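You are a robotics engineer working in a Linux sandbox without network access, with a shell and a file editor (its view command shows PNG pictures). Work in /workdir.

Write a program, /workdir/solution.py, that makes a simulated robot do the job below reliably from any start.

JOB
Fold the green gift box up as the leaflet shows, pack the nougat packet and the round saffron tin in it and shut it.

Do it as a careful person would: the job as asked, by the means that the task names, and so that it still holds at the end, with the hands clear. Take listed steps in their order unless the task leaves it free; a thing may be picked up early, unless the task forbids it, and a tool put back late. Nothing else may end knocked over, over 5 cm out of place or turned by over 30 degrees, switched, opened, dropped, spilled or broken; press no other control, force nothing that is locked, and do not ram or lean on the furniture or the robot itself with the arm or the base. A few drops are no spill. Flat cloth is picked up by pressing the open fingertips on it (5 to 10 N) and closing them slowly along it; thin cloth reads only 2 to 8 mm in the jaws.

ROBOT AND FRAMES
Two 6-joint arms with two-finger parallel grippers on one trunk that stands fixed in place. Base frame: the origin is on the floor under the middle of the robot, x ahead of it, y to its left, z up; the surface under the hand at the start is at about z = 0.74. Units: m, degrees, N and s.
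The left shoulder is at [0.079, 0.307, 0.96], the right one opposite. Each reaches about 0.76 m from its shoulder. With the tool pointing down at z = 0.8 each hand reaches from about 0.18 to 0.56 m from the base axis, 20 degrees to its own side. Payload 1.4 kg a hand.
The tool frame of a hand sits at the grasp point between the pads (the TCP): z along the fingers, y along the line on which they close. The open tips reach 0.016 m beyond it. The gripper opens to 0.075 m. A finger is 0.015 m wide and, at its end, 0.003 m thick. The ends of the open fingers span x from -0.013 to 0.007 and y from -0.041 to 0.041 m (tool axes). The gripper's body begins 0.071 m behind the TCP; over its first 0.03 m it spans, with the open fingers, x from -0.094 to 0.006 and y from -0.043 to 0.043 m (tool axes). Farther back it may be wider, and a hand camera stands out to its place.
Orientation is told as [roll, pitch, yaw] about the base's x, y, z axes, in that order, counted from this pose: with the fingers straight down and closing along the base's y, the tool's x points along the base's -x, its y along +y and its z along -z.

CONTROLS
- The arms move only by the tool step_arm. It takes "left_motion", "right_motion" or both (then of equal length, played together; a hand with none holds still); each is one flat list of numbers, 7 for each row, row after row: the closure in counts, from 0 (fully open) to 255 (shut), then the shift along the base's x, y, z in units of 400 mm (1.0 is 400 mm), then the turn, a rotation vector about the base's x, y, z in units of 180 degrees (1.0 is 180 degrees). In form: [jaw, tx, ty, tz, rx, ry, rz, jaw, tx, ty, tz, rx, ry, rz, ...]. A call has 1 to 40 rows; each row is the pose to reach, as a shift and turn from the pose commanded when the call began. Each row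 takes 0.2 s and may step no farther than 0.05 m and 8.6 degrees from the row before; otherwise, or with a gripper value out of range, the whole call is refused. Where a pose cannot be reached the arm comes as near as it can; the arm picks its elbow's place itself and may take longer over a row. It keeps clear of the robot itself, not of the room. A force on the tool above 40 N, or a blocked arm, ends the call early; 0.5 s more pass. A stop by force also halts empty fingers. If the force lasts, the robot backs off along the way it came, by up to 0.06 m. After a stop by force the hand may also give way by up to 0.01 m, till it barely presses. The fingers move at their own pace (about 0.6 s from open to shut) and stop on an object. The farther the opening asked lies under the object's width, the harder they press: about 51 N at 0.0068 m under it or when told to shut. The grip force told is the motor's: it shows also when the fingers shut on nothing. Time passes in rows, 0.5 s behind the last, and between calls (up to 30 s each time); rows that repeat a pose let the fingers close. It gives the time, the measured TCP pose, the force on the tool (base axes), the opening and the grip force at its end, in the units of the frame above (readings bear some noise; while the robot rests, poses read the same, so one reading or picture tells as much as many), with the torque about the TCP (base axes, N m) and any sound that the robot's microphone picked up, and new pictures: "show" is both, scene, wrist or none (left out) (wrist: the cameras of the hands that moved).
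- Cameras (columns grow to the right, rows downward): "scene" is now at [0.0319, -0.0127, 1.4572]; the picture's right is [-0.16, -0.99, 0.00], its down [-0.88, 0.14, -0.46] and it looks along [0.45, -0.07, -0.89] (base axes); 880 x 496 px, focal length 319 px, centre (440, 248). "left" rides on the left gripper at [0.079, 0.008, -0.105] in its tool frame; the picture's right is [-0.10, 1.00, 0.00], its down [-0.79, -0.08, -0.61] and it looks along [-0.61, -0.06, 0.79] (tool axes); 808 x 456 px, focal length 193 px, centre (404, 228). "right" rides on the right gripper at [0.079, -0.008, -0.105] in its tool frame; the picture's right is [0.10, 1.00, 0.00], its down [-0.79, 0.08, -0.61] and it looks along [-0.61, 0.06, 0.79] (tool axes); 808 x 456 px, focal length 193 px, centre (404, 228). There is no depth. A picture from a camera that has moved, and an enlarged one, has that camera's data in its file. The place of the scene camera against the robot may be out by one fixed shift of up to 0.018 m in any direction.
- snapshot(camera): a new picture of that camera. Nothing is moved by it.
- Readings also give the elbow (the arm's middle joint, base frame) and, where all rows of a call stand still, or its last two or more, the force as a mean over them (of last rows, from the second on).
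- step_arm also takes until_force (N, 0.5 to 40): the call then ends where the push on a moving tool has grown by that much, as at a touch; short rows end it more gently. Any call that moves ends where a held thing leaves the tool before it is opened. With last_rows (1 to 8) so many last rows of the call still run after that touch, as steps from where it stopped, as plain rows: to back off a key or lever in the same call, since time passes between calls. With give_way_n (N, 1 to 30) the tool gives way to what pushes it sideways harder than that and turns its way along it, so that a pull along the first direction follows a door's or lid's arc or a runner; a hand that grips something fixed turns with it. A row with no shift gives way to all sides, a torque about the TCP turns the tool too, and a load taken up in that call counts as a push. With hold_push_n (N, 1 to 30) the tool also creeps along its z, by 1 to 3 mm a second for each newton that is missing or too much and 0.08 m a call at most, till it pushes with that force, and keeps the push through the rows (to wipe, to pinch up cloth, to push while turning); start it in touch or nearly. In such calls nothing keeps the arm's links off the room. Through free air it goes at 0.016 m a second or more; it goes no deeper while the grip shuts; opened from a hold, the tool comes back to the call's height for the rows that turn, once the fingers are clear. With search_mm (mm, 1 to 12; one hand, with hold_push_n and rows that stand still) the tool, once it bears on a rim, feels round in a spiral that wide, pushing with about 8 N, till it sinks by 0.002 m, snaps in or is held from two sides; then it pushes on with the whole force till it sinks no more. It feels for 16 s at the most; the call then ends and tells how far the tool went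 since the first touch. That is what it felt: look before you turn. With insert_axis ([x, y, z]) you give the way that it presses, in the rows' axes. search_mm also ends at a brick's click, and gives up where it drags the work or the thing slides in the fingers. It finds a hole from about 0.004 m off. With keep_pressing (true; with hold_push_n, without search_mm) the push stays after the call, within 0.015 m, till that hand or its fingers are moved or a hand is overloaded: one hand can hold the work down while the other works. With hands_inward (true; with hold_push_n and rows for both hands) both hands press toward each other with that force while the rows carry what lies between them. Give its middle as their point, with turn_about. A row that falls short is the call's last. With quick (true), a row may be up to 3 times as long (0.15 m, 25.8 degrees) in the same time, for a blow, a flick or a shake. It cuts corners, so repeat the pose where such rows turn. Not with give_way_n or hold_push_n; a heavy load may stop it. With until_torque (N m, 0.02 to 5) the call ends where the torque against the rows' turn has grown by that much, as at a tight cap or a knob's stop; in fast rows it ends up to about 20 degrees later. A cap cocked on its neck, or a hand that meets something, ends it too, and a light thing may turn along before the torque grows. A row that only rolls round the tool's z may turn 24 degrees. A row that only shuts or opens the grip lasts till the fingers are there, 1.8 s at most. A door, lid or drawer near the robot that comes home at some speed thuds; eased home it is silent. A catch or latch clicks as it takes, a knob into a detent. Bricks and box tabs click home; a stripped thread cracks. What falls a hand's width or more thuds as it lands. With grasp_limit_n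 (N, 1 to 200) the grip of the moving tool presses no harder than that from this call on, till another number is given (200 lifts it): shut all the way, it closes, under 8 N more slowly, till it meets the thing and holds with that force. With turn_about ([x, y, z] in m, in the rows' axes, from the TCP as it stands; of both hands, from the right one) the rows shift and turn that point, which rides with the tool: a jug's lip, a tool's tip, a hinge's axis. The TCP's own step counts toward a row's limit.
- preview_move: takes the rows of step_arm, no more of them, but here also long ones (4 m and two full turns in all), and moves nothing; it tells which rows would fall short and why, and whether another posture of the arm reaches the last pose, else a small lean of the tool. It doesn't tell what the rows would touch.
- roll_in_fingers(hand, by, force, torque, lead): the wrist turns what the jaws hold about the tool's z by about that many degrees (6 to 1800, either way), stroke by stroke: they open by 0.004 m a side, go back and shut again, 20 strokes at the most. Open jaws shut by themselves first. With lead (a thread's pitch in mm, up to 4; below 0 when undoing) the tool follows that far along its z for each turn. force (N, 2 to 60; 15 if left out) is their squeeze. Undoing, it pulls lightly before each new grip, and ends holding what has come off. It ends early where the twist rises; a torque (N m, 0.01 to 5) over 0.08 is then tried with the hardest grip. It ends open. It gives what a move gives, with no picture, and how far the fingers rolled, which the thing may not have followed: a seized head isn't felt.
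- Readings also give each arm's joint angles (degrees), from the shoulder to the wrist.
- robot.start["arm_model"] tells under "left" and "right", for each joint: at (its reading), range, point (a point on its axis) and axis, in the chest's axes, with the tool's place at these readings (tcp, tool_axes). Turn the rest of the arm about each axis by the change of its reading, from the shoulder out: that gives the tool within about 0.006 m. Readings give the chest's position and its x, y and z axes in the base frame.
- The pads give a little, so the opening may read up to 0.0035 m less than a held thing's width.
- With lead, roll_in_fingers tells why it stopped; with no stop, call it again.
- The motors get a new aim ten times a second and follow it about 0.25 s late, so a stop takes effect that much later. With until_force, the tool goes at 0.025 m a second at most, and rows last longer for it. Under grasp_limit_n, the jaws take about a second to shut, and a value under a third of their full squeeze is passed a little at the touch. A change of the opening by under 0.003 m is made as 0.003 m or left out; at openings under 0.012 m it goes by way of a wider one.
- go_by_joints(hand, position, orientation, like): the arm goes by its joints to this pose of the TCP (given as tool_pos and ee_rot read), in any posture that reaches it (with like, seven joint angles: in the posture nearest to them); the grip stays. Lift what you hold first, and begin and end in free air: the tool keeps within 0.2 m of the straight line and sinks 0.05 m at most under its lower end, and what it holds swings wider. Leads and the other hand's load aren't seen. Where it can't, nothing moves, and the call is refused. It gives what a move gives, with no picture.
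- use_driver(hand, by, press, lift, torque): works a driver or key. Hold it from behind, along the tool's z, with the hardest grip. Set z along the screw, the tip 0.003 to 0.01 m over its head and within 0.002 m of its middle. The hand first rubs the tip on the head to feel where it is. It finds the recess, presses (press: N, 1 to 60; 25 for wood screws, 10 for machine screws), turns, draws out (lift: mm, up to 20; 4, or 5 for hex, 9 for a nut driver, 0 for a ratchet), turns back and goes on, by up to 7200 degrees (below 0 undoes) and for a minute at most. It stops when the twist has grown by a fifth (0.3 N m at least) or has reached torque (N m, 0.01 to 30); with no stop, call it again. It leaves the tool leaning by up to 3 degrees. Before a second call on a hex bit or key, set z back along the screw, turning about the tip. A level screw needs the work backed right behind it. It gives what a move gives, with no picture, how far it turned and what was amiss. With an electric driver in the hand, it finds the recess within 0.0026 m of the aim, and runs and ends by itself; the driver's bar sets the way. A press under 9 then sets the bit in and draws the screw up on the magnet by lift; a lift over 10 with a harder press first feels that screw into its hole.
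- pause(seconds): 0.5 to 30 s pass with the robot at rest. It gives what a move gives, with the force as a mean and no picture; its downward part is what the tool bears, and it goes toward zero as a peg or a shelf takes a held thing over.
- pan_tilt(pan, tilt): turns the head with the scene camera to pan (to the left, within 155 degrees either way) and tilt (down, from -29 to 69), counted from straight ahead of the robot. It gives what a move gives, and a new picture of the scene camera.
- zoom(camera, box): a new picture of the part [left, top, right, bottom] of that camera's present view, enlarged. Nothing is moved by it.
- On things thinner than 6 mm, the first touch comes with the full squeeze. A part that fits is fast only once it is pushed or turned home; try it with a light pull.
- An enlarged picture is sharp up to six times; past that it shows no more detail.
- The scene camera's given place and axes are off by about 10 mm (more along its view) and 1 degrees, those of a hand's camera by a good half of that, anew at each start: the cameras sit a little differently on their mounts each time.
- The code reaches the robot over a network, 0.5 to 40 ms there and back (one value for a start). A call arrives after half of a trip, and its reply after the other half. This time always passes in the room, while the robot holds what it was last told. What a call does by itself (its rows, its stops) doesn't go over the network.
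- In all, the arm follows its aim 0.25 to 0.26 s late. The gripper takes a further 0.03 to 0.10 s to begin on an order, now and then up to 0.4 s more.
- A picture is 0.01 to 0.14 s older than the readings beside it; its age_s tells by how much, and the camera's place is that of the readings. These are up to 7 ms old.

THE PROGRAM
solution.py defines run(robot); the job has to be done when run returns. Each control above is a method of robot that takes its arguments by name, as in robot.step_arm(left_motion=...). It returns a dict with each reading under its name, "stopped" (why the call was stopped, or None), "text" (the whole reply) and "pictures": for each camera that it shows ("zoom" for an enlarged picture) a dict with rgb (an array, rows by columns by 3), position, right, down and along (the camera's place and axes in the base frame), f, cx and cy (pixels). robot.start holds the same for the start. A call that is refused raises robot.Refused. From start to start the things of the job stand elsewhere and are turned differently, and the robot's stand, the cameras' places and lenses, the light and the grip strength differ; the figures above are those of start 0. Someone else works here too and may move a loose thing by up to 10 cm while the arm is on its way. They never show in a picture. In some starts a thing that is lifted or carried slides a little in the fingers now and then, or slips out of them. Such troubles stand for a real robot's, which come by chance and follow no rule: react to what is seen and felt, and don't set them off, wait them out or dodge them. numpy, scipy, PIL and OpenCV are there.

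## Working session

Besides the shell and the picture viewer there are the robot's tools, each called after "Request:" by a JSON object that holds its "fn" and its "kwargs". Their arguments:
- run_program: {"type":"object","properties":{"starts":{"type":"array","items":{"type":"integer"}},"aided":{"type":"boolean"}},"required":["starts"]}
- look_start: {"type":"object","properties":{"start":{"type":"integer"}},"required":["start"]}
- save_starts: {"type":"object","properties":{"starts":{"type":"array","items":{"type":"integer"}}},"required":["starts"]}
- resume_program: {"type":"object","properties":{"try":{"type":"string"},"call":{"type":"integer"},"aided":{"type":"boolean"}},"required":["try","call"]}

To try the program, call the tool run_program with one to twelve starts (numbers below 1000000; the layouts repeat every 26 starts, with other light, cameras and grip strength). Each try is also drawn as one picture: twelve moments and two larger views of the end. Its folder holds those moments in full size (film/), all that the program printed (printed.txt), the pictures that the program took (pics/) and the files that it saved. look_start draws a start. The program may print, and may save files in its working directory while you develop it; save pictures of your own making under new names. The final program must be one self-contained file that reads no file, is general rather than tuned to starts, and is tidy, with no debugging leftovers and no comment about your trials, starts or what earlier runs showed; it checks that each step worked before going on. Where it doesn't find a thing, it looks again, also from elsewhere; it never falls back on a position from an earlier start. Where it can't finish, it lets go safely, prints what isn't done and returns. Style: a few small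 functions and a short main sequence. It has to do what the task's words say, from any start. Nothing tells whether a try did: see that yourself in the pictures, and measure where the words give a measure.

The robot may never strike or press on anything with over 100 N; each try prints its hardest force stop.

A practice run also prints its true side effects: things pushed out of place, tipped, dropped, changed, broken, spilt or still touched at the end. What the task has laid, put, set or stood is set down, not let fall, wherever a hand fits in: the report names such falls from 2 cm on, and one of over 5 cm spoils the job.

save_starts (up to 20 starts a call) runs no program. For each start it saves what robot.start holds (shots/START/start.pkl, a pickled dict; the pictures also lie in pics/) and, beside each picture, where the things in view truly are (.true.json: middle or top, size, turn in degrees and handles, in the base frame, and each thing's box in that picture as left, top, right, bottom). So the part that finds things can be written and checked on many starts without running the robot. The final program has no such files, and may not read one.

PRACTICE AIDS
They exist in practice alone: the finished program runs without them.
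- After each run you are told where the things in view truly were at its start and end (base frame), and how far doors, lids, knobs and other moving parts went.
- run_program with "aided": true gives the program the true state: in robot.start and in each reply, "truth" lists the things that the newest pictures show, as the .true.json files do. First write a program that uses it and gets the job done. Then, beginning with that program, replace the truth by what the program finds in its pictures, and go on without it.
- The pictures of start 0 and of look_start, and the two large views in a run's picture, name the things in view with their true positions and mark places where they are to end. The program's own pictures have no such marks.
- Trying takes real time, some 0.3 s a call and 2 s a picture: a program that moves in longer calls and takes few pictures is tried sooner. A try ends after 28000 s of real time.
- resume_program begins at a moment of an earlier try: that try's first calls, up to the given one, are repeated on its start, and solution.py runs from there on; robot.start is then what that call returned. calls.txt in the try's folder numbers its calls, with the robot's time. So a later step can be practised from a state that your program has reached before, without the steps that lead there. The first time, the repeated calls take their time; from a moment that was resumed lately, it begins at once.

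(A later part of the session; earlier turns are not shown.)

Request:
{"fn": "run_program", "kwargs": {"starts": [60,67,73,78,56,62,57,59], "aided": false}}

```text
start 60: the program ran to its end; ended at 1052 s after 410 calls; force stops 0; side effects: none; picture: runs/134_start60/film.png
truly, at the start (base frame, m): green gift box middle [0.445, 0.2, 0.741], turned -90.0 degrees; nougat packet middle [0.455, -0.159, 0.756], turned -31.0 degrees; green gift box inside top [0.449, 0.2, 0.743], turned -90.0 degrees; round saffron tin middle [0.407, -0.238, 0.756], turned -31.0 degrees; green gift box front wall middle [0.359, 0.2, 0.741], turned to 0.0 degrees (shut 90.0, open 0.0); green gift box left front ear middle [0.36, 0.315, 0.741], turned to -0.0 degrees (shut 90.0, open 0.0); green gift box right front ear middle [0.36, 0.085, 0.741], turned to -0.0 degrees (shut 90.0, open 0.0); green gift box left outer wall middle [0.445, 0.323, 0.741], turned to -0.0 degrees (shut 90.0, open 0.0); green gift box right outer wall middle [0.445, 0.077, 0.741], turned to -0.0 degrees (shut 90.0, open 0.0); green gift box left wall top middle [0.445, 0.356, 0.741], turned to 0.0 degrees (shut 90.0, open 0.0); green gift box back wall middle [0.531, 0.2, 0.741], turned to -0.0 degrees (shut 90.0, open 0.0); green gift box right wall top middle [0.445, 0.044, 0.741], turned to 0.0 degrees (shut 90.0, open 0.0); green gift box left inner wall middle [0.445, 0.388, 0.741], turned to 0.0 degrees (shut 90.0, open 0.0); green gift box right inner wall middle [0.445, 0.012, 0.741], turned to 0.0 degrees (shut 90.0, open 0.0); green gift box left back ear middle [0.53, 0.315, 0.741], turned to 0.0 degrees (shut 90.0, open 0.0); green gift box right back ear middle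 [0.53, 0.085, 0.741], turned to 0.0 degrees (shut 90.0, open 0.0)
truly, at the end (base frame, m): green gift box middle [0.395, 0.125, 0.741], turned -88.0 degrees; nougat packet middle [0.395, 0.159, 0.751], turned 4.0 degrees; green gift box inside top [0.399, 0.125, 0.743], turned -88.0 degrees; round saffron tin middle [0.4, 0.094, 0.751], turned -25.0 degrees; sweets board middle [0.431, -0.2, 0.744], turned -31.0 degrees; green gift box left wall top middle [0.392, 0.215, 0.801], turned to 80.6 degrees (shut 90.0, open 0.0); green gift box right wall top middle [0.397, 0.035, 0.801], turned to 79.7 degrees (shut 90.0, open 0.0); green gift box left outer wall middle [0.392, 0.219, 0.771], turned to 89.6 degrees (shut 90.0, open 0.0); green gift box left front ear middle [0.361, 0.215, 0.77], turned to 89.5 degrees (shut 90.0, open 0.0); green gift box left inner wall middle [0.393, 0.212, 0.773], turned to 98.6 degrees (shut 90.0, open 0.0); green gift box left lid wing middle [0.394, 0.205, 0.777], turned to 96.3 degrees (shut 90.0, open 0.0); green gift box left back ear middle [0.424, 0.216, 0.769], turned to 89.5 degrees (shut 90.0, open 0.0); green gift box right front ear middle [0.366, 0.034, 0.77], turned to 89.5 degrees (shut 90.0, open 0.0); green gift box right outer wall middle [0.398, 0.032, 0.771], turned to 89.6 degrees (shut 90.0, open 0.0); green gift box right inner wall middle [0.397, 0.039, 0.773], turned to 99.5 degrees (shut 90.0, open 0.0); green gift box right lid wing middle [0.398, 0.048, 0.777], turned to 103.3 degrees (shut 90.0, open 0.0)
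truly, parts that move: green gift box front wall turns from 90 (shut) to 0 (open) degrees: 0 at the start, 0 to 159.1 on the way, 89.3 at the end; green gift box left front ear turns from 90 (shut) to 0 (open) degrees: -0 at the start, -71.9 to 155 on the way, 89.5 at the end; green gift box right front ear turns from 90 (shut) to 0 (open) degrees: -0 at the start, -71.9 to 154.8 on the way, 89.5 at the end; green gift box left outer wall turns from 90 (shut) to 0 (open) degrees: -0 at the start, -1.8 to 90.4 on the way, 89.6 at the end; green gift box right outer wall turns from 90 (shut) to 0 (open) degrees: -0 at the start, -2.1 to 90.4 on the way, 89.6 at the end; green gift box left wall top turns from 90 (shut) to 0 (open) degrees: 0 at the start, -0.1 to 99.5 on the way, 80.6 at the end; green gift box back wall turns from 90 (shut) to 0 (open) degrees: -0 at the start, -0 to 162.2 on the way, 91.3 at the end; green gift box right wall top turns from 90 (shut) to 0 (open) degrees: 0 at the start, -0.1 to 96.3 on the way, 79.7 at the end
done

start 67: the program ran to its end; ended at 1092 s after 430 calls; force stops 1, the hardest at 40 N; side effects: none; picture: runs/134_start67/film.png
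truly, at the start (base frame, m): green gift box middle [0.445, 0.15, 0.741], turned -90.0 degrees; nougat packet middle [0.539, -0.248, 0.756], turned 72.0 degrees; green gift box inside top [0.449, 0.15, 0.743], turned -90.0 degrees; round saffron tin middle [0.627, -0.277, 0.756], turned 72.0 degrees; green gift box left inner wall middle [0.445, 0.338, 0.741], turned to 0.0 degrees (shut 90.0, open 0.0); green gift box left front ear middle [0.36, 0.265, 0.741], turned to -0.0 degrees (shut 90.0, open 0.0); green gift box left wall top middle [0.445, 0.306, 0.741], turned to 0.0 degrees (shut 90.0, open 0.0); green gift box left outer wall middle [0.445, 0.273, 0.741], turned to -0.0 degrees (shut 90.0, open 0.0); green gift box front wall middle [0.359, 0.15, 0.741], turned to 0.0 degrees (shut 90.0, open 0.0); green gift box left back ear middle [0.53, 0.265, 0.741], turned to 0.0 degrees (shut 90.0, open 0.0)
truly, at the end (base frame, m): green gift box middle [0.369, 0.131, 0.741], turned -89.0 degrees; green gift box inside top [0.373, 0.131, 0.743], turned -89.0 degrees; green gift box left wall top middle [0.367, 0.221, 0.801], turned to 79.7 degrees (shut 90.0, open 0.0); green gift box left outer wall middle [0.367, 0.224, 0.771], turned to 89.6 degrees (shut 90.0, open 0.0); green gift box left front ear middle [0.336, 0.22, 0.77], turned to 89.5 degrees (shut 90.0, open 0.0); green gift box right wall top middle [0.37, 0.04, 0.801], turned to 81.0 degrees (shut 90.0, open 0.0); green gift box left inner wall middle [0.368, 0.217, 0.773], turned to 99.5 degrees (shut 90.0, open 0.0); green gift box left lid wing middle [0.368, 0.21, 0.777], turned to 96.4 degrees (shut 90.0, open 0.0); green gift box left back ear middle [0.399, 0.221, 0.769], turned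 to 89.5 degrees (shut 90.0, open 0.0); green gift box right outer wall middle [0.371, 0.037, 0.771], turned to 89.6 degrees (shut 90.0, open 0.0); green gift box right front ear middle [0.339, 0.04, 0.77], turned to 89.5 degrees (shut 90.0, open 0.0); green gift box right inner wall middle [0.37, 0.044, 0.773], turned to 98.2 degrees (shut 90.0, open 0.0); green gift box right lid wing middle [0.371, 0.054, 0.777], turned to 103.3 degrees (shut 90.0, open 0.0); green gift box right back ear middle [0.402, 0.041, 0.769], turned to 89.5 degrees (shut 90.0, open 0.0); green gift box lid middle [0.37, 0.131, 0.798], turned to 91.5 degrees (shut 90.0, open 0.0); green gift box front wall middle [0.312, 0.13, 0.771], turned to 89.3 degrees (shut 90.0, open 0.0)
truly, parts that move: green gift box left inner wall turns from 90 (shut) to 0 (open) degrees: 0 at the start, 0 to 105.9 on the way, 99.5 at the end; green gift box left front ear turns from 90 (shut) to 0 (open) degrees: -0 at the start, -78.9 to 160.6 on the way, 89.5 at the end; green gift box left wall top turns from 90 (shut) to 0 (open) degrees: 0 at the start, -0.1 to 99.5 on the way, 79.7 at the end; green gift box left outer wall turns from 90 (shut) to 0 (open) degrees: -0 at the start, -1.9 to 90.5 on the way, 89.6 at the end; green gift box front wall turns from 90 (shut) to 0 (open) degrees: 0 at the start, 0 to 161.6 on the way, 89.3 at the end; green gift box left back ear turns from 90 (shut) to 0 (open) degrees: 0 at the start, -78.8 to 153.1 on the way, 89.5 at the end; green gift box right inner wall turns from 90 (shut) to 0 (open) degrees: 0 at the start, 0 to 103 on the way, 98.2 at the end; green gift box right wall top turns from 90 (shut) to 0 (open) degrees: 0 at the start, -0.1 to 94.3 on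 the way, 81 at the end
Interrupted: a move ended early: stopped in row 4 (left hand): the force on the tool passed its limit at 40 N (the readings are from after the stop); the commanded pose is now the measured one
done

start 73: the program ran to its end; ended at 1061 s after 416 calls; force stops 0; side effects: none; picture: runs/134_start73/film.png
truly, at the start (base frame, m): green gift box middle [0.445, 0.25, 0.741], turned -90.0 degrees; nougat packet middle [0.486, -0.131, 0.756], turned 55.0 degrees; green gift box inside top [0.449, 0.25, 0.743], turned -90.0 degrees; round saffron tin middle [0.562, -0.185, 0.756], turned 55.0 degrees; green gift box front wall middle [0.359, 0.25, 0.741], turned to 0.0 degrees (shut 90.0, open 0.0); green gift box right front ear middle [0.36, 0.135, 0.741], turned to -0.0 degrees (shut 90.0, open 0.0); green gift box left front ear middle [0.36, 0.365, 0.741], turned to -0.0 degrees (shut 90.0, open 0.0); green gift box right outer wall middle [0.445, 0.127, 0.741], turned to -0.0 degrees (shut 90.0, open 0.0); green gift box left outer wall middle [0.445, 0.373, 0.741], turned to -0.0 degrees (shut 90.0, open 0.0); green gift box right wall top middle [0.445, 0.094, 0.741], turned to 0.0 degrees (shut 90.0, open 0.0); green gift box back wall middle [0.531, 0.25, 0.741], turned to -0.0 degrees (shut 90.0, open 0.0); green gift box left wall top middle [0.445, 0.406, 0.741], turned to 0.0 degrees (shut 90.0, open 0.0); green gift box right inner wall middle [0.445, 0.062, 0.741], turned to 0.0 degrees (shut 90.0, open 0.0); green gift box right back ear middle [0.53, 0.135, 0.741], turned to 0.0 degrees (shut 90.0, open 0.0); green gift box left back ear middle [0.53, 0.365, 0.741], turned to 0.0 degrees (shut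 90.0, open 0.0); green gift box left inner wall middle [0.445, 0.438, 0.741], turned to 0.0 degrees (shut 90.0, open 0.0)
truly, at the end (base frame, m): green gift box middle [0.403, 0.12, 0.741], turned -91.0 degrees; green gift box inside top [0.407, 0.12, 0.743], turned -91.0 degrees; green gift box right wall top middle [0.402, 0.03, 0.801], turned to 80.9 degrees (shut 90.0, open 0.0); green gift box left wall top middle [0.404, 0.211, 0.801], turned to 80.2 degrees (shut 90.0, open 0.0); green gift box left front ear middle [0.372, 0.211, 0.77], turned to 89.5 degrees (shut 90.0, open 0.0); green gift box right outer wall middle [0.402, 0.027, 0.771], turned to 89.6 degrees (shut 90.0, open 0.0); green gift box right front ear middle [0.37, 0.031, 0.77], turned to 89.5 degrees (shut 90.0, open 0.0); green gift box left outer wall middle [0.404, 0.214, 0.771], turned to 89.6 degrees (shut 90.0, open 0.0); sweets board middle [0.525, -0.159, 0.744], turned 55.0 degrees; green gift box left inner wall middle [0.404, 0.207, 0.773], turned to 99.0 degrees (shut 90.0, open 0.0); green gift box right inner wall middle [0.402, 0.034, 0.773], turned to 98.3 degrees (shut 90.0, open 0.0); green gift box left lid wing middle [0.405, 0.2, 0.777], turned to 96.4 degrees (shut 90.0, open 0.0); green gift box right lid wing middle [0.402, 0.043, 0.777], turned to 103.3 degrees (shut 90.0, open 0.0); green gift box right back ear middle [0.433, 0.03, 0.769], turned to 89.5 degrees (shut 90.0, open 0.0); green gift box left back ear middle [0.435, 0.21, 0.769], turned to 89.5 degrees (shut 90.0, open 0.0); green gift box lid middle [0.403, 0.12, 0.798], turned to 91.5 degrees (shut 90.0, open 0.0)
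truly, parts that move: green gift box front wall turns from 90 (shut) to 0 (open) degrees: 0 at the start, 0 to 159.5 on the way, 89.3 at the end; green gift box right front ear turns from 90 (shut) to 0 (open) degrees: -0 at the start, -73.1 to 153 on the way, 89.5 at the end; green gift box left front ear turns from 90 (shut) to 0 (open) degrees: -0 at the start, -73.1 to 157.3 on the way, 89.5 at the end; green gift box right outer wall turns from 90 (shut) to 0 (open) degrees: -0 at the start, -1.2 to 90.6 on the way, 89.6 at the end; green gift box left outer wall turns from 90 (shut) to 0 (open) degrees: -0 at the start, -2.2 to 90.5 on the way, 89.6 at the end; green gift box right wall top turns from 90 (shut) to 0 (open) degrees: 0 at the start, -0.1 to 96.3 on the way, 80.9 at the end; green gift box back wall turns from 90 (shut) to 0 (open) degrees: -0 at the start, -0 to 162.1 on the way, 91.3 at the end; green gift box left wall top turns from 90 (shut) to 0 (open) degrees: 0 at the start, -0.1 to 99.5 on the way, 80.2 at the end
done

start 78: the program ran to its end; ended at 1061 s after 411 calls; force stops 0; side effects: none; picture: runs/134_start78/film.png
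truly, at the start (base frame, m): green gift box middle [0.345, 0.05, 0.741], turned -90.0 degrees; nougat packet middle [0.385, -0.315, 0.756], turned -75.0 degrees; green gift box inside top [0.349, 0.05, 0.743], turned -90.0 degrees; round saffron tin middle [0.296, -0.338, 0.756], turned -75.0 degrees; green gift box front wall middle [0.259, 0.05, 0.741], turned to 0.0 degrees (shut 90.0, open 0.0); green gift box right front ear middle [0.26, -0.065, 0.741], turned to -0.0 degrees (shut 90.0, open 0.0); green gift box left front ear middle [0.26, 0.165, 0.741], turned to -0.0 degrees (shut 90.0, open 0.0); green gift box right outer wall middle [0.345, -0.073, 0.741], turned to -0.0 degrees (shut 90.0, open 0.0); green gift box left outer wall middle [0.345, 0.173, 0.741], turned to -0.0 degrees (shut 90.0, open 0.0); green gift box right wall top middle [0.345, -0.106, 0.741], turned to 0.0 degrees (shut 90.0, open 0.0); green gift box back wall middle [0.431, 0.05, 0.741], turned to -0.0 degrees (shut 90.0, open 0.0); green gift box left wall top middle [0.345, 0.206, 0.741], turned to 0.0 degrees (shut 90.0, open 0.0); green gift box right back ear middle [0.43, -0.065, 0.741], turned to 0.0 degrees (shut 90.0, open 0.0); green gift box right inner wall middle [0.345, -0.138, 0.741], turned to 0.0 degrees (shut 90.0, open 0.0); sweets board middle [0.339, -0.327, 0.744], turned -75.0 degrees; green gift box left back ear middle [0.43, 0.165, 0.741], turned to 0.0 degrees (shut 90.0, open 0.0)
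truly, at the end (base frame, m): green gift box middle [0.388, 0.131, 0.741], turned -90.0 degrees; nougat packet middle [0.392, 0.161, 0.751], turned 0.0 degrees; green gift box inside top [0.392, 0.131, 0.743], turned -90.0 degrees; round saffron tin middle [0.39, 0.096, 0.751], turned -153.0 degrees; green gift box left wall top middle [0.388, 0.221, 0.801], turned to 79.7 degrees (shut 90.0, open 0.0); green gift box right wall top middle [0.388, 0.041, 0.801], turned to 79.9 degrees (shut 90.0, open 0.0); green gift box left front ear middle [0.356, 0.221, 0.77], turned to 89.5 degrees (shut 90.0, open 0.0); green gift box left outer wall middle [0.388, 0.224, 0.771], turned to 89.6 degrees (shut 90.0, open 0.0); sweets board middle [0.339, -0.327, 0.744], turned -75.0 degrees; green gift box left inner wall middle [0.388, 0.217, 0.773], turned to 99.5 degrees (shut 90.0, open 0.0); green gift box left lid wing middle [0.388, 0.21, 0.777], turned to 96.5 degrees (shut 90.0, open 0.0); green gift box right outer wall middle [0.388, 0.037, 0.771], turned to 89.6 degrees (shut 90.0, open 0.0); green gift box right front ear middle [0.356, 0.041, 0.77], turned to 89.5 degrees (shut 90.0, open 0.0); green gift box left back ear middle [0.419, 0.221, 0.769], turned to 89.5 degrees (shut 90.0, open 0.0); green gift box right inner wall middle [0.388, 0.044, 0.773], turned to 99.3 degrees (shut 90.0, open 0.0); green gift box right lid wing middle [0.389, 0.054, 0.777], turned to 103.3 degrees (shut 90.0, open 0.0)
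truly, parts that move: green gift box front wall turns from 90 (shut) to 0 (open) degrees: 0 at the start, 0 to 158.1 on the way, 89.3 at the end; green gift box right front ear turns from 90 (shut) to 0 (open) degrees: -0 at the start, -68.6 to 153.3 on the way, 89.5 at the end; green gift box left front ear turns from 90 (shut) to 0 (open) degrees: -0 at the start, -68.6 to 159.7 on the way, 89.5 at the end; green gift box right outer wall turns from 90 (shut) to 0 (open) degrees: -0 at the start, -2 to 90.4 on the way, 89.6 at the end; green gift box left outer wall turns from 90 (shut) to 0 (open) degrees: -0 at the start, -1.8 to 90.5 on the way, 89.6 at the end; green gift box right wall top turns from 90 (shut) to 0 (open) degrees: 0 at the start, -0.1 to 92.6 on the way, 79.9 at the end; green gift box back wall turns from 90 (shut) to 0 (open) degrees: -0 at the start, -0 to 162.3 on the way, 90.9 at the end; green gift box left wall top turns from 90 (shut) to 0 (open) degrees: 0 at the start, -0.1 to 99.5 on the way, 79.7 at the end
done

start 56: the program ran to its end; ended at 1082 s after 425 calls; force stops 0; side effects: none; picture: runs/134_start56/film.png
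truly, at the start (base frame, m): green gift box middle [0.295, 0.1, 0.741], turned -90.0 degrees; nougat packet middle [0.39, -0.328, 0.756], turned -135.0 degrees; green gift box inside top [0.299, 0.1, 0.743], turned -90.0 degrees; round saffron tin middle [0.325, -0.262, 0.756], turned -135.0 degrees; sweets board middle [0.356, -0.294, 0.744], turned -135.0 degrees; green gift box right inner wall middle [0.295, -0.088, 0.741], turned to 0.0 degrees (shut 90.0, open 0.0); green gift box right wall top middle [0.295, -0.056, 0.741], turned to 0.0 degrees (shut 90.0, open 0.0); green gift box left inner wall middle [0.295, 0.288, 0.741], turned to 0.0 degrees (shut 90.0, open 0.0); green gift box left wall top middle [0.295, 0.256, 0.741], turned to 0.0 degrees (shut 90.0, open 0.0); green gift box right outer wall middle [0.295, -0.023, 0.741], turned to -0.0 degrees (shut 90.0, open 0.0); green gift box right back ear middle [0.38, -0.015, 0.741], turned to 0.0 degrees (shut 90.0, open 0.0); green gift box right front ear middle [0.21, -0.015, 0.741], turned to -0.0 degrees (shut 90.0, open 0.0); green gift box left outer wall middle [0.295, 0.223, 0.741], turned to -0.0 degrees (shut 90.0, open 0.0); green gift box left back ear middle [0.38, 0.215, 0.741], turned to 0.0 degrees (shut 90.0, open 0.0); green gift box left lid wing middle [0.466, 0.203, 0.741], turned to 0.0 degrees (shut 90.0, open 0.0); green gift box right lid wing middle [0.466, -0.004, 0.741], turned to 0.0 degrees (shut 90.0, open 0.0)
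truly, at the end (base frame, m): green gift box middle [0.383, 0.111, 0.741], turned -91.0 degrees; nougat packet middle [0.385, 0.138, 0.751], turned 179.0 degrees; green gift box inside top [0.387, 0.111, 0.743], turned -91.0 degrees; round saffron tin middle [0.389, 0.077, 0.751], turned -174.0 degrees; sweets board middle [0.356, -0.294, 0.744], turned -135.0 degrees; green gift box left wall top middle [0.384, 0.201, 0.801], turned to 80.1 degrees (shut 90.0, open 0.0); green gift box right wall top middle [0.382, 0.021, 0.801], turned to 79.8 degrees (shut 90.0, open 0.0); green gift box left outer wall middle [0.384, 0.205, 0.771], turned to 89.6 degrees (shut 90.0, open 0.0); green gift box left front ear middle [0.353, 0.202, 0.77], turned to 89.5 degrees (shut 90.0, open 0.0); green gift box left inner wall middle [0.384, 0.198, 0.773], turned to 99.1 degrees (shut 90.0, open 0.0); green gift box left lid wing middle [0.385, 0.191, 0.777], turned to 96.3 degrees (shut 90.0, open 0.0); green gift box right outer wall middle [0.382, 0.018, 0.771], turned to 89.6 degrees (shut 90.0, open 0.0); green gift box left back ear middle [0.416, 0.201, 0.769], turned to 89.5 degrees (shut 90.0, open 0.0); green gift box right front ear middle [0.35, 0.022, 0.77], turned to 89.5 degrees (shut 90.0, open 0.0); green gift box right inner wall middle [0.382, 0.025, 0.773], turned to 99.4 degrees (shut 90.0, open 0.0); green gift box right lid wing middle [0.383, 0.034, 0.777], turned to 103.3 degrees (shut 90.0, open 0.0)
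truly, parts that move: green gift box right inner wall turns from 90 (shut) to 0 (open) degrees: 0 at the start, 0 to 110.6 on the way, 99.4 at the end; green gift box right wall top turns from 90 (shut) to 0 (open) degrees: 0 at the start, -0.1 to 97 on the way, 79.8 at the end; green gift box left inner wall turns from 90 (shut) to 0 (open) degrees: 0 at the start, 0 to 104 on the way, 99.1 at the end; green gift box left wall top turns from 90 (shut) to 0 (open) degrees: 0 at the start, -0.1 to 99.5 on the way, 80.1 at the end; green gift box right outer wall turns from 90 (shut) to 0 (open) degrees: -0 at the start, -0.2 to 90.4 on the way, 89.6 at the end; green gift box right back ear turns from 90 (shut) to 0 (open) degrees: 0 at the start, -77.8 to 157.2 on the way, 89.5 at the end; green gift box right front ear turns from 90 (shut) to 0 (open) degrees: -0 at the start, -71.6 to 155 on the way, 89.5 at the end; green gift box left outer wall turns from 90 (shut) to 0 (open) degrees: -0 at the start, -2 to 90.5 on the way, 89.6 at the end
done

start 62: the program ran to its end; ended at 1071 s after 420 calls; force stops 0; side effects: none; picture: runs/134_start62/film.png
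truly, at the start (base frame, m): green gift box middle [0.445, 0.25, 0.741], turned -90.0 degrees; nougat packet middle [0.529, -0.126, 0.756], turned 44.0 degrees; green gift box inside top [0.449, 0.25, 0.743], turned -90.0 degrees; round saffron tin middle [0.593, -0.193, 0.756], turned 44.0 degrees; green gift box right front ear middle [0.36, 0.135, 0.741], turned to -0.0 degrees (shut 90.0, open 0.0); green gift box front wall middle [0.359, 0.25, 0.741], turned to 0.0 degrees (shut 90.0, open 0.0); green gift box right outer wall middle [0.445, 0.127, 0.741], turned to -0.0 degrees (shut 90.0, open 0.0); green gift box right wall top middle [0.445, 0.094, 0.741], turned to 0.0 degrees (shut 90.0, open 0.0); green gift box right inner wall middle [0.445, 0.062, 0.741], turned to 0.0 degrees (shut 90.0, open 0.0); green gift box left front ear middle [0.36, 0.365, 0.741], turned to -0.0 degrees (shut 90.0, open 0.0); green gift box right back ear middle [0.53, 0.135, 0.741], turned to 0.0 degrees (shut 90.0, open 0.0); green gift box back wall middle [0.531, 0.25, 0.741], turned to -0.0 degrees (shut 90.0, open 0.0); green gift box left outer wall middle [0.445, 0.373, 0.741], turned to -0.0 degrees (shut 90.0, open 0.0); green gift box left wall top middle [0.445, 0.406, 0.741], turned to 0.0 degrees (shut 90.0, open 0.0); green gift box left back ear middle [0.53, 0.365, 0.741], turned to 0.0 degrees (shut 90.0, open 0.0); green gift box left inner wall middle [0.445, 0.438, 0.741], turned to 0.0 degrees (shut 90.0, open 0.0)
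truly, at the end (base frame, m): green gift box middle [0.387, 0.124, 0.741], turned -89.0 degrees; green gift box inside top [0.391, 0.124, 0.743], turned -89.0 degrees; green gift box right wall top middle [0.389, 0.034, 0.801], turned to 80.1 degrees (shut 90.0, open 0.0); green gift box left wall top middle [0.386, 0.214, 0.801], turned to 80.1 degrees (shut 90.0, open 0.0); green gift box right outer wall middle [0.389, 0.03, 0.771], turned to 89.6 degrees (shut 90.0, open 0.0); green gift box right front ear middle [0.357, 0.033, 0.77], turned to 89.5 degrees (shut 90.0, open 0.0); green gift box left outer wall middle [0.386, 0.217, 0.771], turned to 89.6 degrees (shut 90.0, open 0.0); green gift box left front ear middle [0.354, 0.213, 0.77], turned to 89.5 degrees (shut 90.0, open 0.0); green gift box right inner wall middle [0.389, 0.037, 0.773], turned to 99.1 degrees (shut 90.0, open 0.0); green gift box left inner wall middle [0.386, 0.21, 0.773], turned to 99.1 degrees (shut 90.0, open 0.0); green gift box right lid wing middle [0.39, 0.047, 0.777], turned to 103.3 degrees (shut 90.0, open 0.0); green gift box left lid wing middle [0.387, 0.203, 0.777], turned to 96.3 degrees (shut 90.0, open 0.0); green gift box right back ear middle [0.42, 0.034, 0.769], turned to 89.5 degrees (shut 90.0, open 0.0); green gift box left back ear middle [0.417, 0.214, 0.769], turned to 89.5 degrees (shut 90.0, open 0.0); sweets board middle [0.562, -0.161, 0.744], turned 44.0 degrees; green gift box lid middle [0.388, 0.124, 0.798], turned to 91.5 degrees (shut 90.0, open 0.0)
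truly, parts that move: green gift box right front ear turns from 90 (shut) to 0 (open) degrees: -0 at the start, -76.1 to 155.3 on the way, 89.5 at the end; green gift box front wall turns from 90 (shut) to 0 (open) degrees: 0 at the start, 0 to 160.4 on the way, 89.3 at the end; green gift box right outer wall turns from 90 (shut) to 0 (open) degrees: -0 at the start, -1.1 to 90.6 on the way, 89.6 at the end; green gift box right wall top turns from 90 (shut) to 0 (open) degrees: 0 at the start, -0.1 to 96.8 on the way, 80.1 at the end; green gift box right inner wall turns from 90 (shut) to 0 (open) degrees: 0 at the start, 0 to 100.6 on the way, 99.1 at the end; green gift box left front ear turns from 90 (shut) to 0 (open) degrees: -0 at the start, -76.1 to 155.4 on the way, 89.5 at the end; green gift box right back ear turns from 90 (shut) to 0 (open) degrees: 0 at the start, -77.8 to 157.6 on the way, 89.5 at the end; green gift box back wall turns from 90 (shut) to 0 (open) degrees: -0 at the start, -0 to 162.2 on the way, 91.3 at the end
done

start 57: the program ran to its end; ended at 1073 s after 420 calls; force stops 0; side effects: none; picture: runs/134_start57/film.png
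truly, at the start (base frame, m): green gift box middle [0.395, 0.25, 0.741], turned -90.0 degrees; nougat packet middle [0.516, -0.189, 0.756], turned -166.0 degrees; green gift box inside top [0.399, 0.25, 0.743], turned -90.0 degrees; round saffron tin middle [0.492, -0.099, 0.756], turned -166.0 degrees; green gift box front wall middle [0.309, 0.25, 0.741], turned to 0.0 degrees (shut 90.0, open 0.0); green gift box right front ear middle [0.31, 0.135, 0.741], turned to -0.0 degrees (shut 90.0, open 0.0); green gift box left front ear middle [0.31, 0.365, 0.741], turned to -0.0 degrees (shut 90.0, open 0.0); green gift box right outer wall middle [0.395, 0.127, 0.741], turned to -0.0 degrees (shut 90.0, open 0.0); green gift box left outer wall middle [0.395, 0.373, 0.741], turned to -0.0 degrees (shut 90.0, open 0.0); green gift box back wall middle [0.481, 0.25, 0.741], turned to -0.0 degrees (shut 90.0, open 0.0); green gift box right wall top middle [0.395, 0.094, 0.741], turned to 0.0 degrees (shut 90.0, open 0.0); green gift box left wall top middle [0.395, 0.406, 0.741], turned to 0.0 degrees (shut 90.0, open 0.0); green gift box right back ear middle [0.48, 0.135, 0.741], turned to 0.0 degrees (shut 90.0, open 0.0); green gift box right inner wall middle [0.395, 0.062, 0.741], turned to 0.0 degrees (shut 90.0, open 0.0); green gift box left back ear middle [0.48, 0.365, 0.741], turned to 0.0 degrees (shut 90.0, open 0.0); green gift box left inner wall middle [0.395, 0.438, 0.741], turned to 0.0 degrees (shut 90.0, open 0.0)
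truly, at the end (base frame, m): green gift box middle [0.394, 0.117, 0.741], turned -91.0 degrees; green gift box inside top [0.398, 0.117, 0.743], turned -91.0 degrees; green gift box right wall top middle [0.392, 0.027, 0.801], turned to 80.4 degrees (shut 90.0, open 0.0); green gift box left wall top middle [0.396, 0.207, 0.801], turned to 80.4 degrees (shut 90.0, open 0.0); sweets board middle [0.504, -0.142, 0.744], turned -166.0 degrees; green gift box left front ear middle [0.365, 0.208, 0.77], turned to 89.5 degrees (shut 90.0, open 0.0); green gift box right outer wall middle [0.392, 0.024, 0.771], turned to 89.6 degrees (shut 90.0, open 0.0); green gift box left outer wall middle [0.397, 0.21, 0.771], turned to 89.6 degrees (shut 90.0, open 0.0); green gift box right front ear middle [0.36, 0.028, 0.77], turned to 89.5 degrees (shut 90.0, open 0.0); green gift box right inner wall middle [0.392, 0.031, 0.773], turned to 98.8 degrees (shut 90.0, open 0.0); green gift box left inner wall middle [0.396, 0.203, 0.773], turned to 98.8 degrees (shut 90.0, open 0.0); green gift box left lid wing middle [0.397, 0.197, 0.777], turned to 96.5 degrees (shut 90.0, open 0.0); green gift box right lid wing middle [0.393, 0.04, 0.777], turned to 103.3 degrees (shut 90.0, open 0.0); green gift box right back ear middle [0.423, 0.026, 0.769], turned to 89.5 degrees (shut 90.0, open 0.0); green gift box left back ear middle [0.428, 0.206, 0.769], turned to 89.5 degrees (shut 90.0, open 0.0); green gift box lid middle [0.395, 0.117, 0.798], turned to 91.5 degrees (shut 90.0, open 0.0)
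truly, parts that move: green gift box front wall turns from 90 (shut) to 0 (open) degrees: 0 at the start, 0 to 158.6 on the way, 89.3 at the end; green gift box right front ear turns from 90 (shut) to 0 (open) degrees: -0 at the start, -70.2 to 156.3 on the way, 89.5 at the end; green gift box left front ear turns from 90 (shut) to 0 (open) degrees: -0 at the start, -70.2 to 158.4 on the way, 89.5 at the end; green gift box right outer wall turns from 90 (shut) to 0 (open) degrees: -0 at the start, -1.6 to 90.4 on the way, 89.6 at the end; green gift box left outer wall turns from 90 (shut) to 0 (open) degrees: -0 at the start, -0.1 to 90.4 on the way, 89.6 at the end; green gift box back wall turns from 90 (shut) to 0 (open) degrees: -0 at the start, -0 to 162.3 on the way, 91.2 at the end; green gift box right wall top turns from 90 (shut) to 0 (open) degrees: 0 at the start, -0.1 to 95.6 on the way, 80.4 at the end; green gift box left wall top turns from 90 (shut) to 0 (open) degrees: 0 at the start, -0.1 to 99.4 on the way, 80.4 at the end
done

start 59: the program ran to its end; ended at 1031 s after 401 calls; force stops 0; side effects: none; picture: runs/134_start59/film.png
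truly, at the start (base frame, m): green gift box middle [0.395, 0.1, 0.741], turned -90.0 degrees; nougat packet middle [0.407, -0.232, 0.756], turned -4.0 degrees; green gift box inside top [0.399, 0.1, 0.743], turned -90.0 degrees; round saffron tin middle [0.4, -0.325, 0.756], turned -4.0 degrees; green gift box front wall middle [0.309, 0.1, 0.741], turned to 0.0 degrees (shut 90.0, open 0.0); green gift box left front ear middle [0.31, 0.215, 0.741], turned to -0.0 degrees (shut 90.0, open 0.0); green gift box left outer wall middle [0.395, 0.223, 0.741], turned to -0.0 degrees (shut 90.0, open 0.0); green gift box right front ear middle [0.31, -0.015, 0.741], turned to -0.0 degrees (shut 90.0, open 0.0); green gift box left wall top middle [0.395, 0.256, 0.741], turned to 0.0 degrees (shut 90.0, open 0.0); green gift box right outer wall middle [0.395, -0.023, 0.741], turned to -0.0 degrees (shut 90.0, open 0.0); green gift box back wall middle [0.481, 0.1, 0.741], turned to -0.0 degrees (shut 90.0, open 0.0); green gift box left inner wall middle [0.395, 0.288, 0.741], turned to 0.0 degrees (shut 90.0, open 0.0); green gift box left back ear middle [0.48, 0.215, 0.741], turned to 0.0 degrees (shut 90.0, open 0.0); green gift box right wall top middle [0.395, -0.056, 0.741], turned to 0.0 degrees (shut 90.0, open 0.0); green gift box right back ear middle [0.48, -0.015, 0.741], turned to 0.0 degrees (shut 90.0, open 0.0); green gift box right inner wall middle [0.395, -0.088, 0.741], turned to 0.0 degrees (shut 90.0, open 0.0)
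truly, at the end (base frame, m): green gift box middle [0.399, 0.119, 0.741], turned -91.0 degrees; nougat packet middle [0.399, 0.152, 0.751], turned 0.0 degrees; green gift box inside top [0.403, 0.119, 0.743], turned -91.0 degrees; round saffron tin middle [0.392, 0.089, 0.751], turned -1.0 degrees; sweets board middle [0.404, -0.28, 0.744], turned -4.0 degrees; green gift box left wall top middle [0.4, 0.21, 0.801], turned to 79.7 degrees (shut 90.0, open 0.0); green gift box right wall top middle [0.397, 0.029, 0.801], turned to 79.6 degrees (shut 90.0, open 0.0); green gift box left front ear middle [0.368, 0.21, 0.77], turned to 89.5 degrees (shut 90.0, open 0.0); green gift box left outer wall middle [0.4, 0.213, 0.771], turned to 89.6 degrees (shut 90.0, open 0.0); green gift box left inner wall middle [0.4, 0.206, 0.773], turned to 99.5 degrees (shut 90.0, open 0.0); green gift box right outer wall middle [0.397, 0.026, 0.771], turned to 89.6 degrees (shut 90.0, open 0.0); green gift box right front ear middle [0.365, 0.03, 0.77], turned to 89.5 degrees (shut 90.0, open 0.0); green gift box left lid wing middle [0.401, 0.199, 0.777], turned to 95.2 degrees (shut 90.0, open 0.0); green gift box right inner wall middle [0.397, 0.033, 0.773], turned to 99.6 degrees (shut 90.0, open 0.0); green gift box left back ear middle [0.431, 0.209, 0.769], turned to 89.5 degrees (shut 90.0, open 0.0); green gift box right lid wing middle [0.398, 0.042, 0.777], turned to 103.3 degrees (shut 90.0, open 0.0)
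truly, parts that move: green gift box front wall turns from 90 (shut) to 0 (open) degrees: 0 at the start, 0 to 159.8 on the way, 89.3 at the end; green gift box left front ear turns from 90 (shut) to 0 (open) degrees: -0 at the start, -74.3 to 156.4 on the way, 89.5 at the end; green gift box left outer wall turns from 90 (shut) to 0 (open) degrees: -0 at the start, -1.3 to 90.4 on the way, 89.6 at the end; green gift box right front ear turns from 90 (shut) to 0 (open) degrees: -0 at the start, -74.3 to 153.6 on the way, 89.5 at the end; green gift box left wall top turns from 90 (shut) to 0 (open) degrees: 0 at the start, -0.1 to 99.5 on the way, 79.7 at the end; green gift box right outer wall turns from 90 (shut) to 0 (open) degrees: -0 at the start, -1.6 to 90.5 on the way, 89.6 at the end; green gift box back wall turns from 90 (shut) to 0 (open) degrees: -0 at the start, -0 to 162.3 on the way, 90.9 at the end; green gift box left inner wall turns from 90 (shut) to 0 (open) degrees: 0 at the start, 0 to 104.4 on the way, 99.5 at the end
done
```

```bash
cd /workdir; grep -H 'TROUBLE\|RETRY\|force' runs/134_*/log.txt | cut -c1-260; ls runs/134_start60/film; python3 - <<'EOF'
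import glob,os
from PIL import Image
fs=[sorted(glob.glob(d+'/pics/*_zoom.png'))[-1] for d in sorted(glob.glob('/workdir/runs/134_*'))]
W=Image.new('RGB',(1600,800))
for i,f in enumerate(fs):
    im=Image.open(f).convert('RGB'); w,h=im.size
    W.paste(im.crop((w//2-170,h-340-20,w//2+170,h-20)).resize((400,400)),(i%4*400,i//4*400))
W.save('/tmp/o.png')
EOF
sed -n '/^== bendf/,/^== front/p' runs/134_start67/log.txt | cut -c1-220
```

```text
runs/134_start67/log.txt:  !90 ['stopped in row 4 (left hand): the force on the tool passed its limit at 40 N (the readings are from after the stop); the commanded pose is now the measured on
runs/134_start67/log.txt:TROUBLE a move ended early: stopped in row 4 (left hand): the force on the tool passed its limit at 40 N (the readings ['crease_wall:917', 'crease_front:999', 'move:273', 'send:257']
runs/134_start67/log.txt:RETRY crease_wall front
00_0s.png
01_41s.png
02_82s.png
03_125s.png
04_182s.png
05_259s.png
06_327s.png
07_464s.png
08_652s.png
09_803s.png
10_939s.png
11_1052s.png
== bendf 83 410s
L85 hold_down n314 moved(1,0)-0  | l(-5,0,3) w70 F18
L88 crease_front n265 moved(1,-1)0  | l(-6,-1,3) w70 F16 r(4,-7,4) w0 F7
T88 crease_front   | l(-6,-1,3) w70 F16 r(4,-7,4) w0 F7
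T89 crease_front   | l(-6,-1,3) w70 F18 r(4,-8,3) w0 F8
  !90 ['stopped in row 4 (left hand): the force on the tool passed its limit at 40 N (the readings are from after the stop); the commanded pose is now the measured on
TROUBLE a move ended early: stopped in row 4 (left hand): the force on the tool passed its limit at 40 N (the readings ['crease_wall:917', 'crease_front:999', 'move:273', 'send:257']
L98 withdraw n291 moved(44,2)5  | 
  measured 0 {'front': 66} [None]
RETRY crease_wall front
  miss (-13,-1,0) (-1,-2,1)
  miss (5,-1,0) (5,-2,0)
L105 slide n405 moved(8,-1)1  | 
L107 hold_down n246 moved(1,0)-0  | l(-8,4,3) w70 F19
L110 crease_front n244 moved(0,0)0  | l(-7,4,4) w70 F19 r(12,-3,8) w0 F7
T110 crease_front   | l(-7,4,4) w70 F19 r(12,-3,8) w0 F7
T111 crease_front   | l(-8,4,3) w70 F18 r(17,-3,1) w0 F6
T112 crease_front   | l(-8,4,3) w70 F18 r(9,-2,-1) w0 F10
T113 crease_front   | l(-8,4,3) w70 F18 r(8,-2,-2) w0 F13
T114 crease_front   | l(-7,4,3) w70 F18 r(6,-2,-3) w0 F16
T115 crease_front   | l(-7,4,3) w70 F19 r(7,-1,-9) w0 F17
T116 crease_front   | l(-7,4,3) w70 F17 r(2,-1,-4) w0 F20
T117 crease_front   | l(-7,4,3) w70 F18 r(2,0,-5) w0 F28
L126 withdraw n334 moved(0,0)0  | 
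  measured 0 {'front': 96} [None]
== front 126 595s
```

View /tmp/o.png

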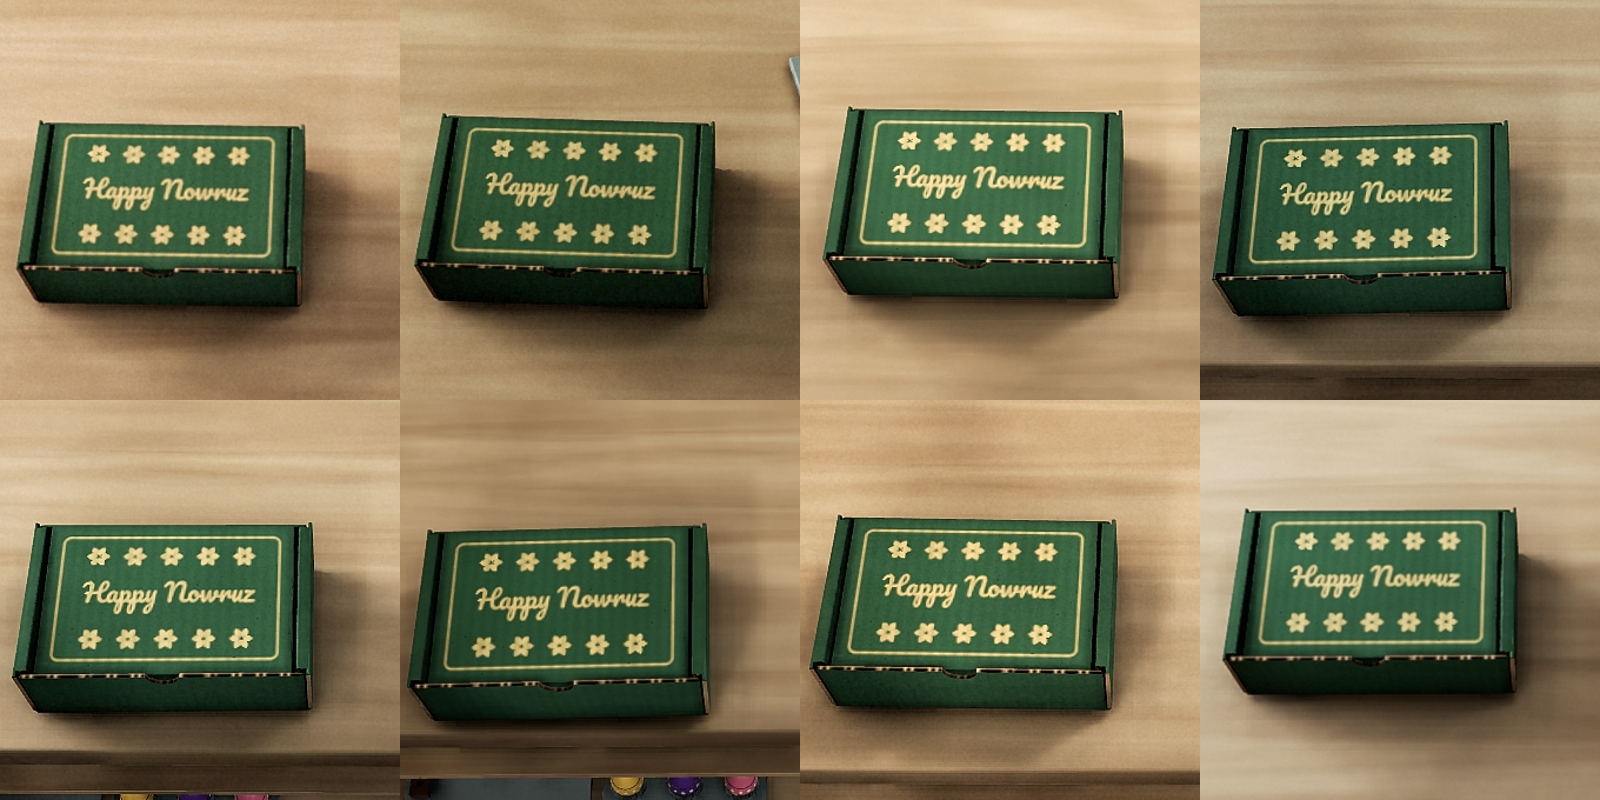

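View /workdir/runs/134_start67/film.png

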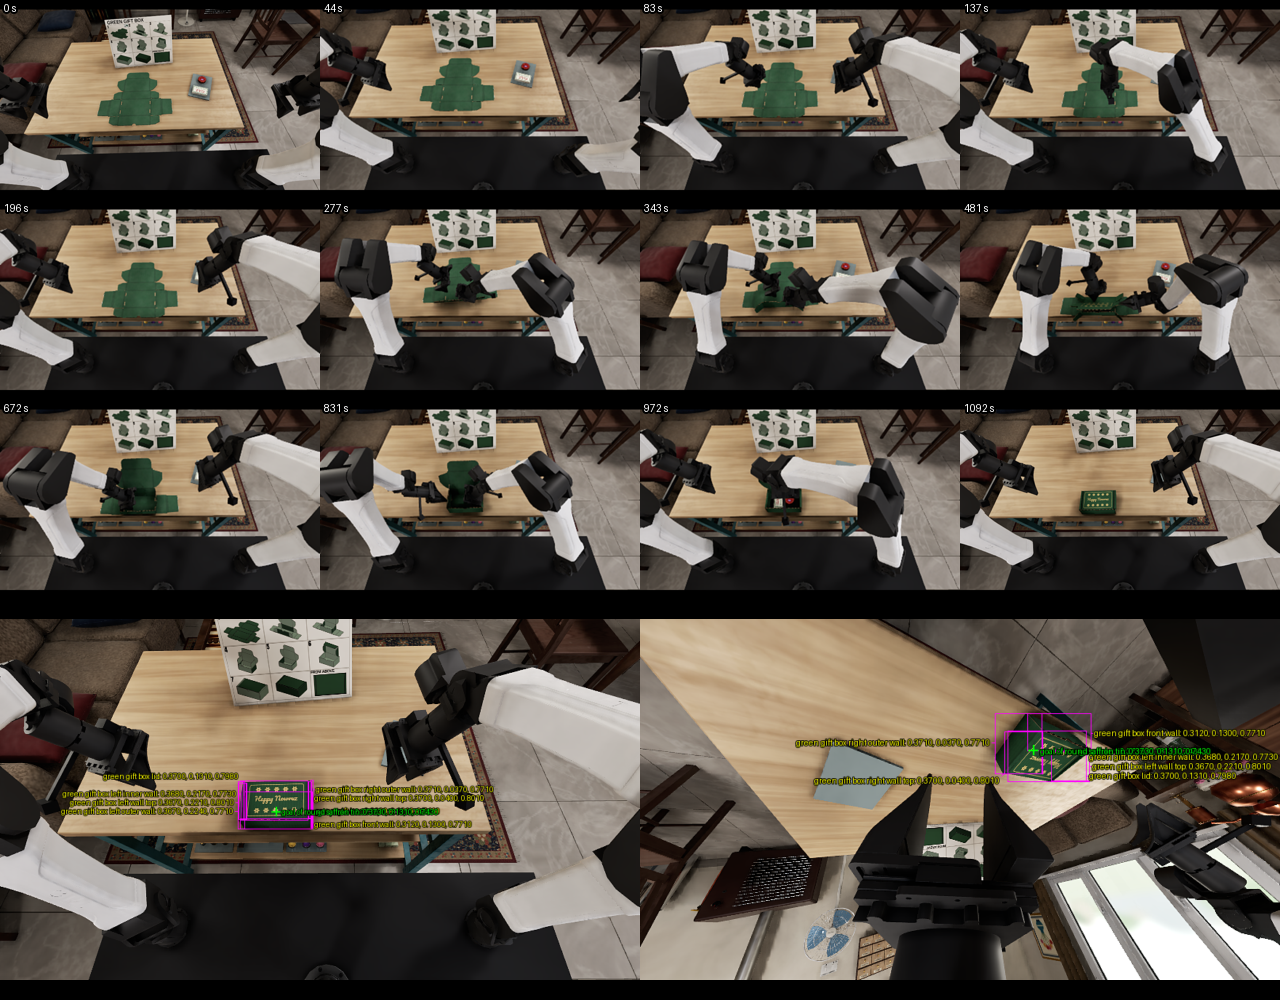

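```bash
cd /workdir; for r in runs/12[4-6]_* runs/13[1-4]_*; do [ -f $r/log.txt ] || continue; s=$(sed -n '/^== bendf/,/^== front/p' $r/log.txt); [ -n "$s" ] || continue; echo "$(basename $r|sed s/start//) $(echo "$s" | grep -m1 withdraw | grep -o 'moved[^ ]*') | $(echo "$s" | sed '/withdraw/q' | grep -o ' FW=[0-9]*' | sed 's/ FW=//' | tr '\n' ' ') | $(echo "$s" | sed '/withdraw/q' | grep '^T' | grep -o ' r([-0-9]*' | sed 's/ r(//' | tr '\n' ' ')"; done
```

```text
124_1 moved(1,0)0 | 104 117 137 145 151 156 93  | 2 2 9 15 3 0 -1 -3 
124_12 moved(2,0)1 | 99 104 129 140 147 153 157 93  | 1 5 19 10 4 2 2 2 
124_22 moved(2,-1)1 | 99 112 136 145 154 157 93  | 0 3 7 19 4 1 -1 -1 
124_25 moved(1,0)0 | 15 103 114 137 146 156 159 94  | 1 1 8 17 5 5 -1 -2 
124_3 moved(1,0)1 | 99 102 117 137 145 150 155 158 92  | 0 4 9 15 2 -2 -1 -2 
124_9 moved(1,0)0 | 14 98 104 116 137 145 153 161 94  | 0 5 8 16 5 0 -1 -5 
126_11 moved(1,0)0 | 103 118 137 145 151 158 93  | 1 3 9 14 3 -1 1 -2 
126_13 moved(1,0)1 | 98 104 125 140 147 158 94  | 3 5 16 12 4 3 -1 -1 
126_14 moved(2,0)1 | 100 103 117 137 145 151 158 93  | 0 3 9 14 3 2 3 0 
126_2 moved(1,0)0 | 104 125 139 146 153 156 92  | 4 3 15 11 4 2 0 -1 
126_22 moved(2,0)1 | 99 103 115 137 145 153 160 94  | 0 4 8 16 3 0 -1 -2 
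126_24 moved(2,0)1 | 99 104 116 137 145 151 156 93  | 1 4 9 16 3 0 1 0 
126_6 moved(6,-1)2 | 105 116 135 142 147 155 159 94  | 8 12 19 9 6 13 10 10 
126_7 moved(1,0)1 | 101 104 115 136 145 153 158 93  | 2 4 9 17 5 2 -2 -3 
131_16 moved(1,0)1 | 101 104 118 138 146 158 94  | 0 4 10 16 5 4 -3 -2 
131_17 moved(1,0)0 | 104 117 138 146 153 160 94  | 3 2 10 16 5 1 1 0 
131_19 moved(2,0)1 | 101 104 113 137 146 156 159 93  | 0 3 6 20 7 3 -1 -2 
131_20 moved(1,0)0 | 105 114 135 143 150 160 95  | 6 9 20 9 6 5 1 1 
131_22 moved(1,0)1 | 99 104 116 137 145 153 158 93  | 0 4 8 15 3 -1 -3 -4 
131_23 moved(1,0)0 | 101 105 134 143 149 160 95  | 3 4 21 8 3 3 -2 -1 
132_10 moved(13,0)7 | 98 104 135 143 148 155 91  | 1 5 16 18 3 2 1 2 
132_18 moved(2,0)1 | 100 104 115 137 145 150 158 93  | -1 4 7 15 3 -1 2 -1 
132_31 moved(69,9)11 | 101 104 116 66  | -1 4 7 
132_34 moved(3,0)1 | 100 104 115 137 144 148 152 157 92  | 1 3 8 14 3 -3 -1 -1 
132_4 moved(0,0)0 | 102 105 119 138 146 154 157 93  | 2 3 11 15 4 3 0 0 
132_41 moved(1,0)1 | 97 102 113 137 146 159 161 94  | 2 4 8 18 5 4 -2 -2 
132_47 moved(3,0)1 | 98 104 117 137 144 148 156 91  | 0 5 8 15 3 -2 -3 -1 
132_52 moved(1,0)0 | 105 112 135 143 149 158 94  | 6 9 21 10 6 7 3 3 
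134_56 moved(0,0)0 |  | 4 3 15 11 3 2 -2 -3 
134_57 moved(2,0)1 |  | 1 2 8 16 3 -1 -2 -3 
134_59 moved(1,0)1 |  | 1 4 9 17 4 3 0 -1 
134_60 moved(2,0)1 |  | 3 5 10 15 4 0 -1 -2 
134_62 moved(0,0)0 |  | 5 9 21 10 5 6 0 0 
134_67 moved(44,2)5 |  | 4 4 
134_73 moved(1,0)0 |  | 6 9 21 9 6 5 3 2 
134_78 moved(1,0)0 |  | 2 3 10 15 3 0 0 -1 
```

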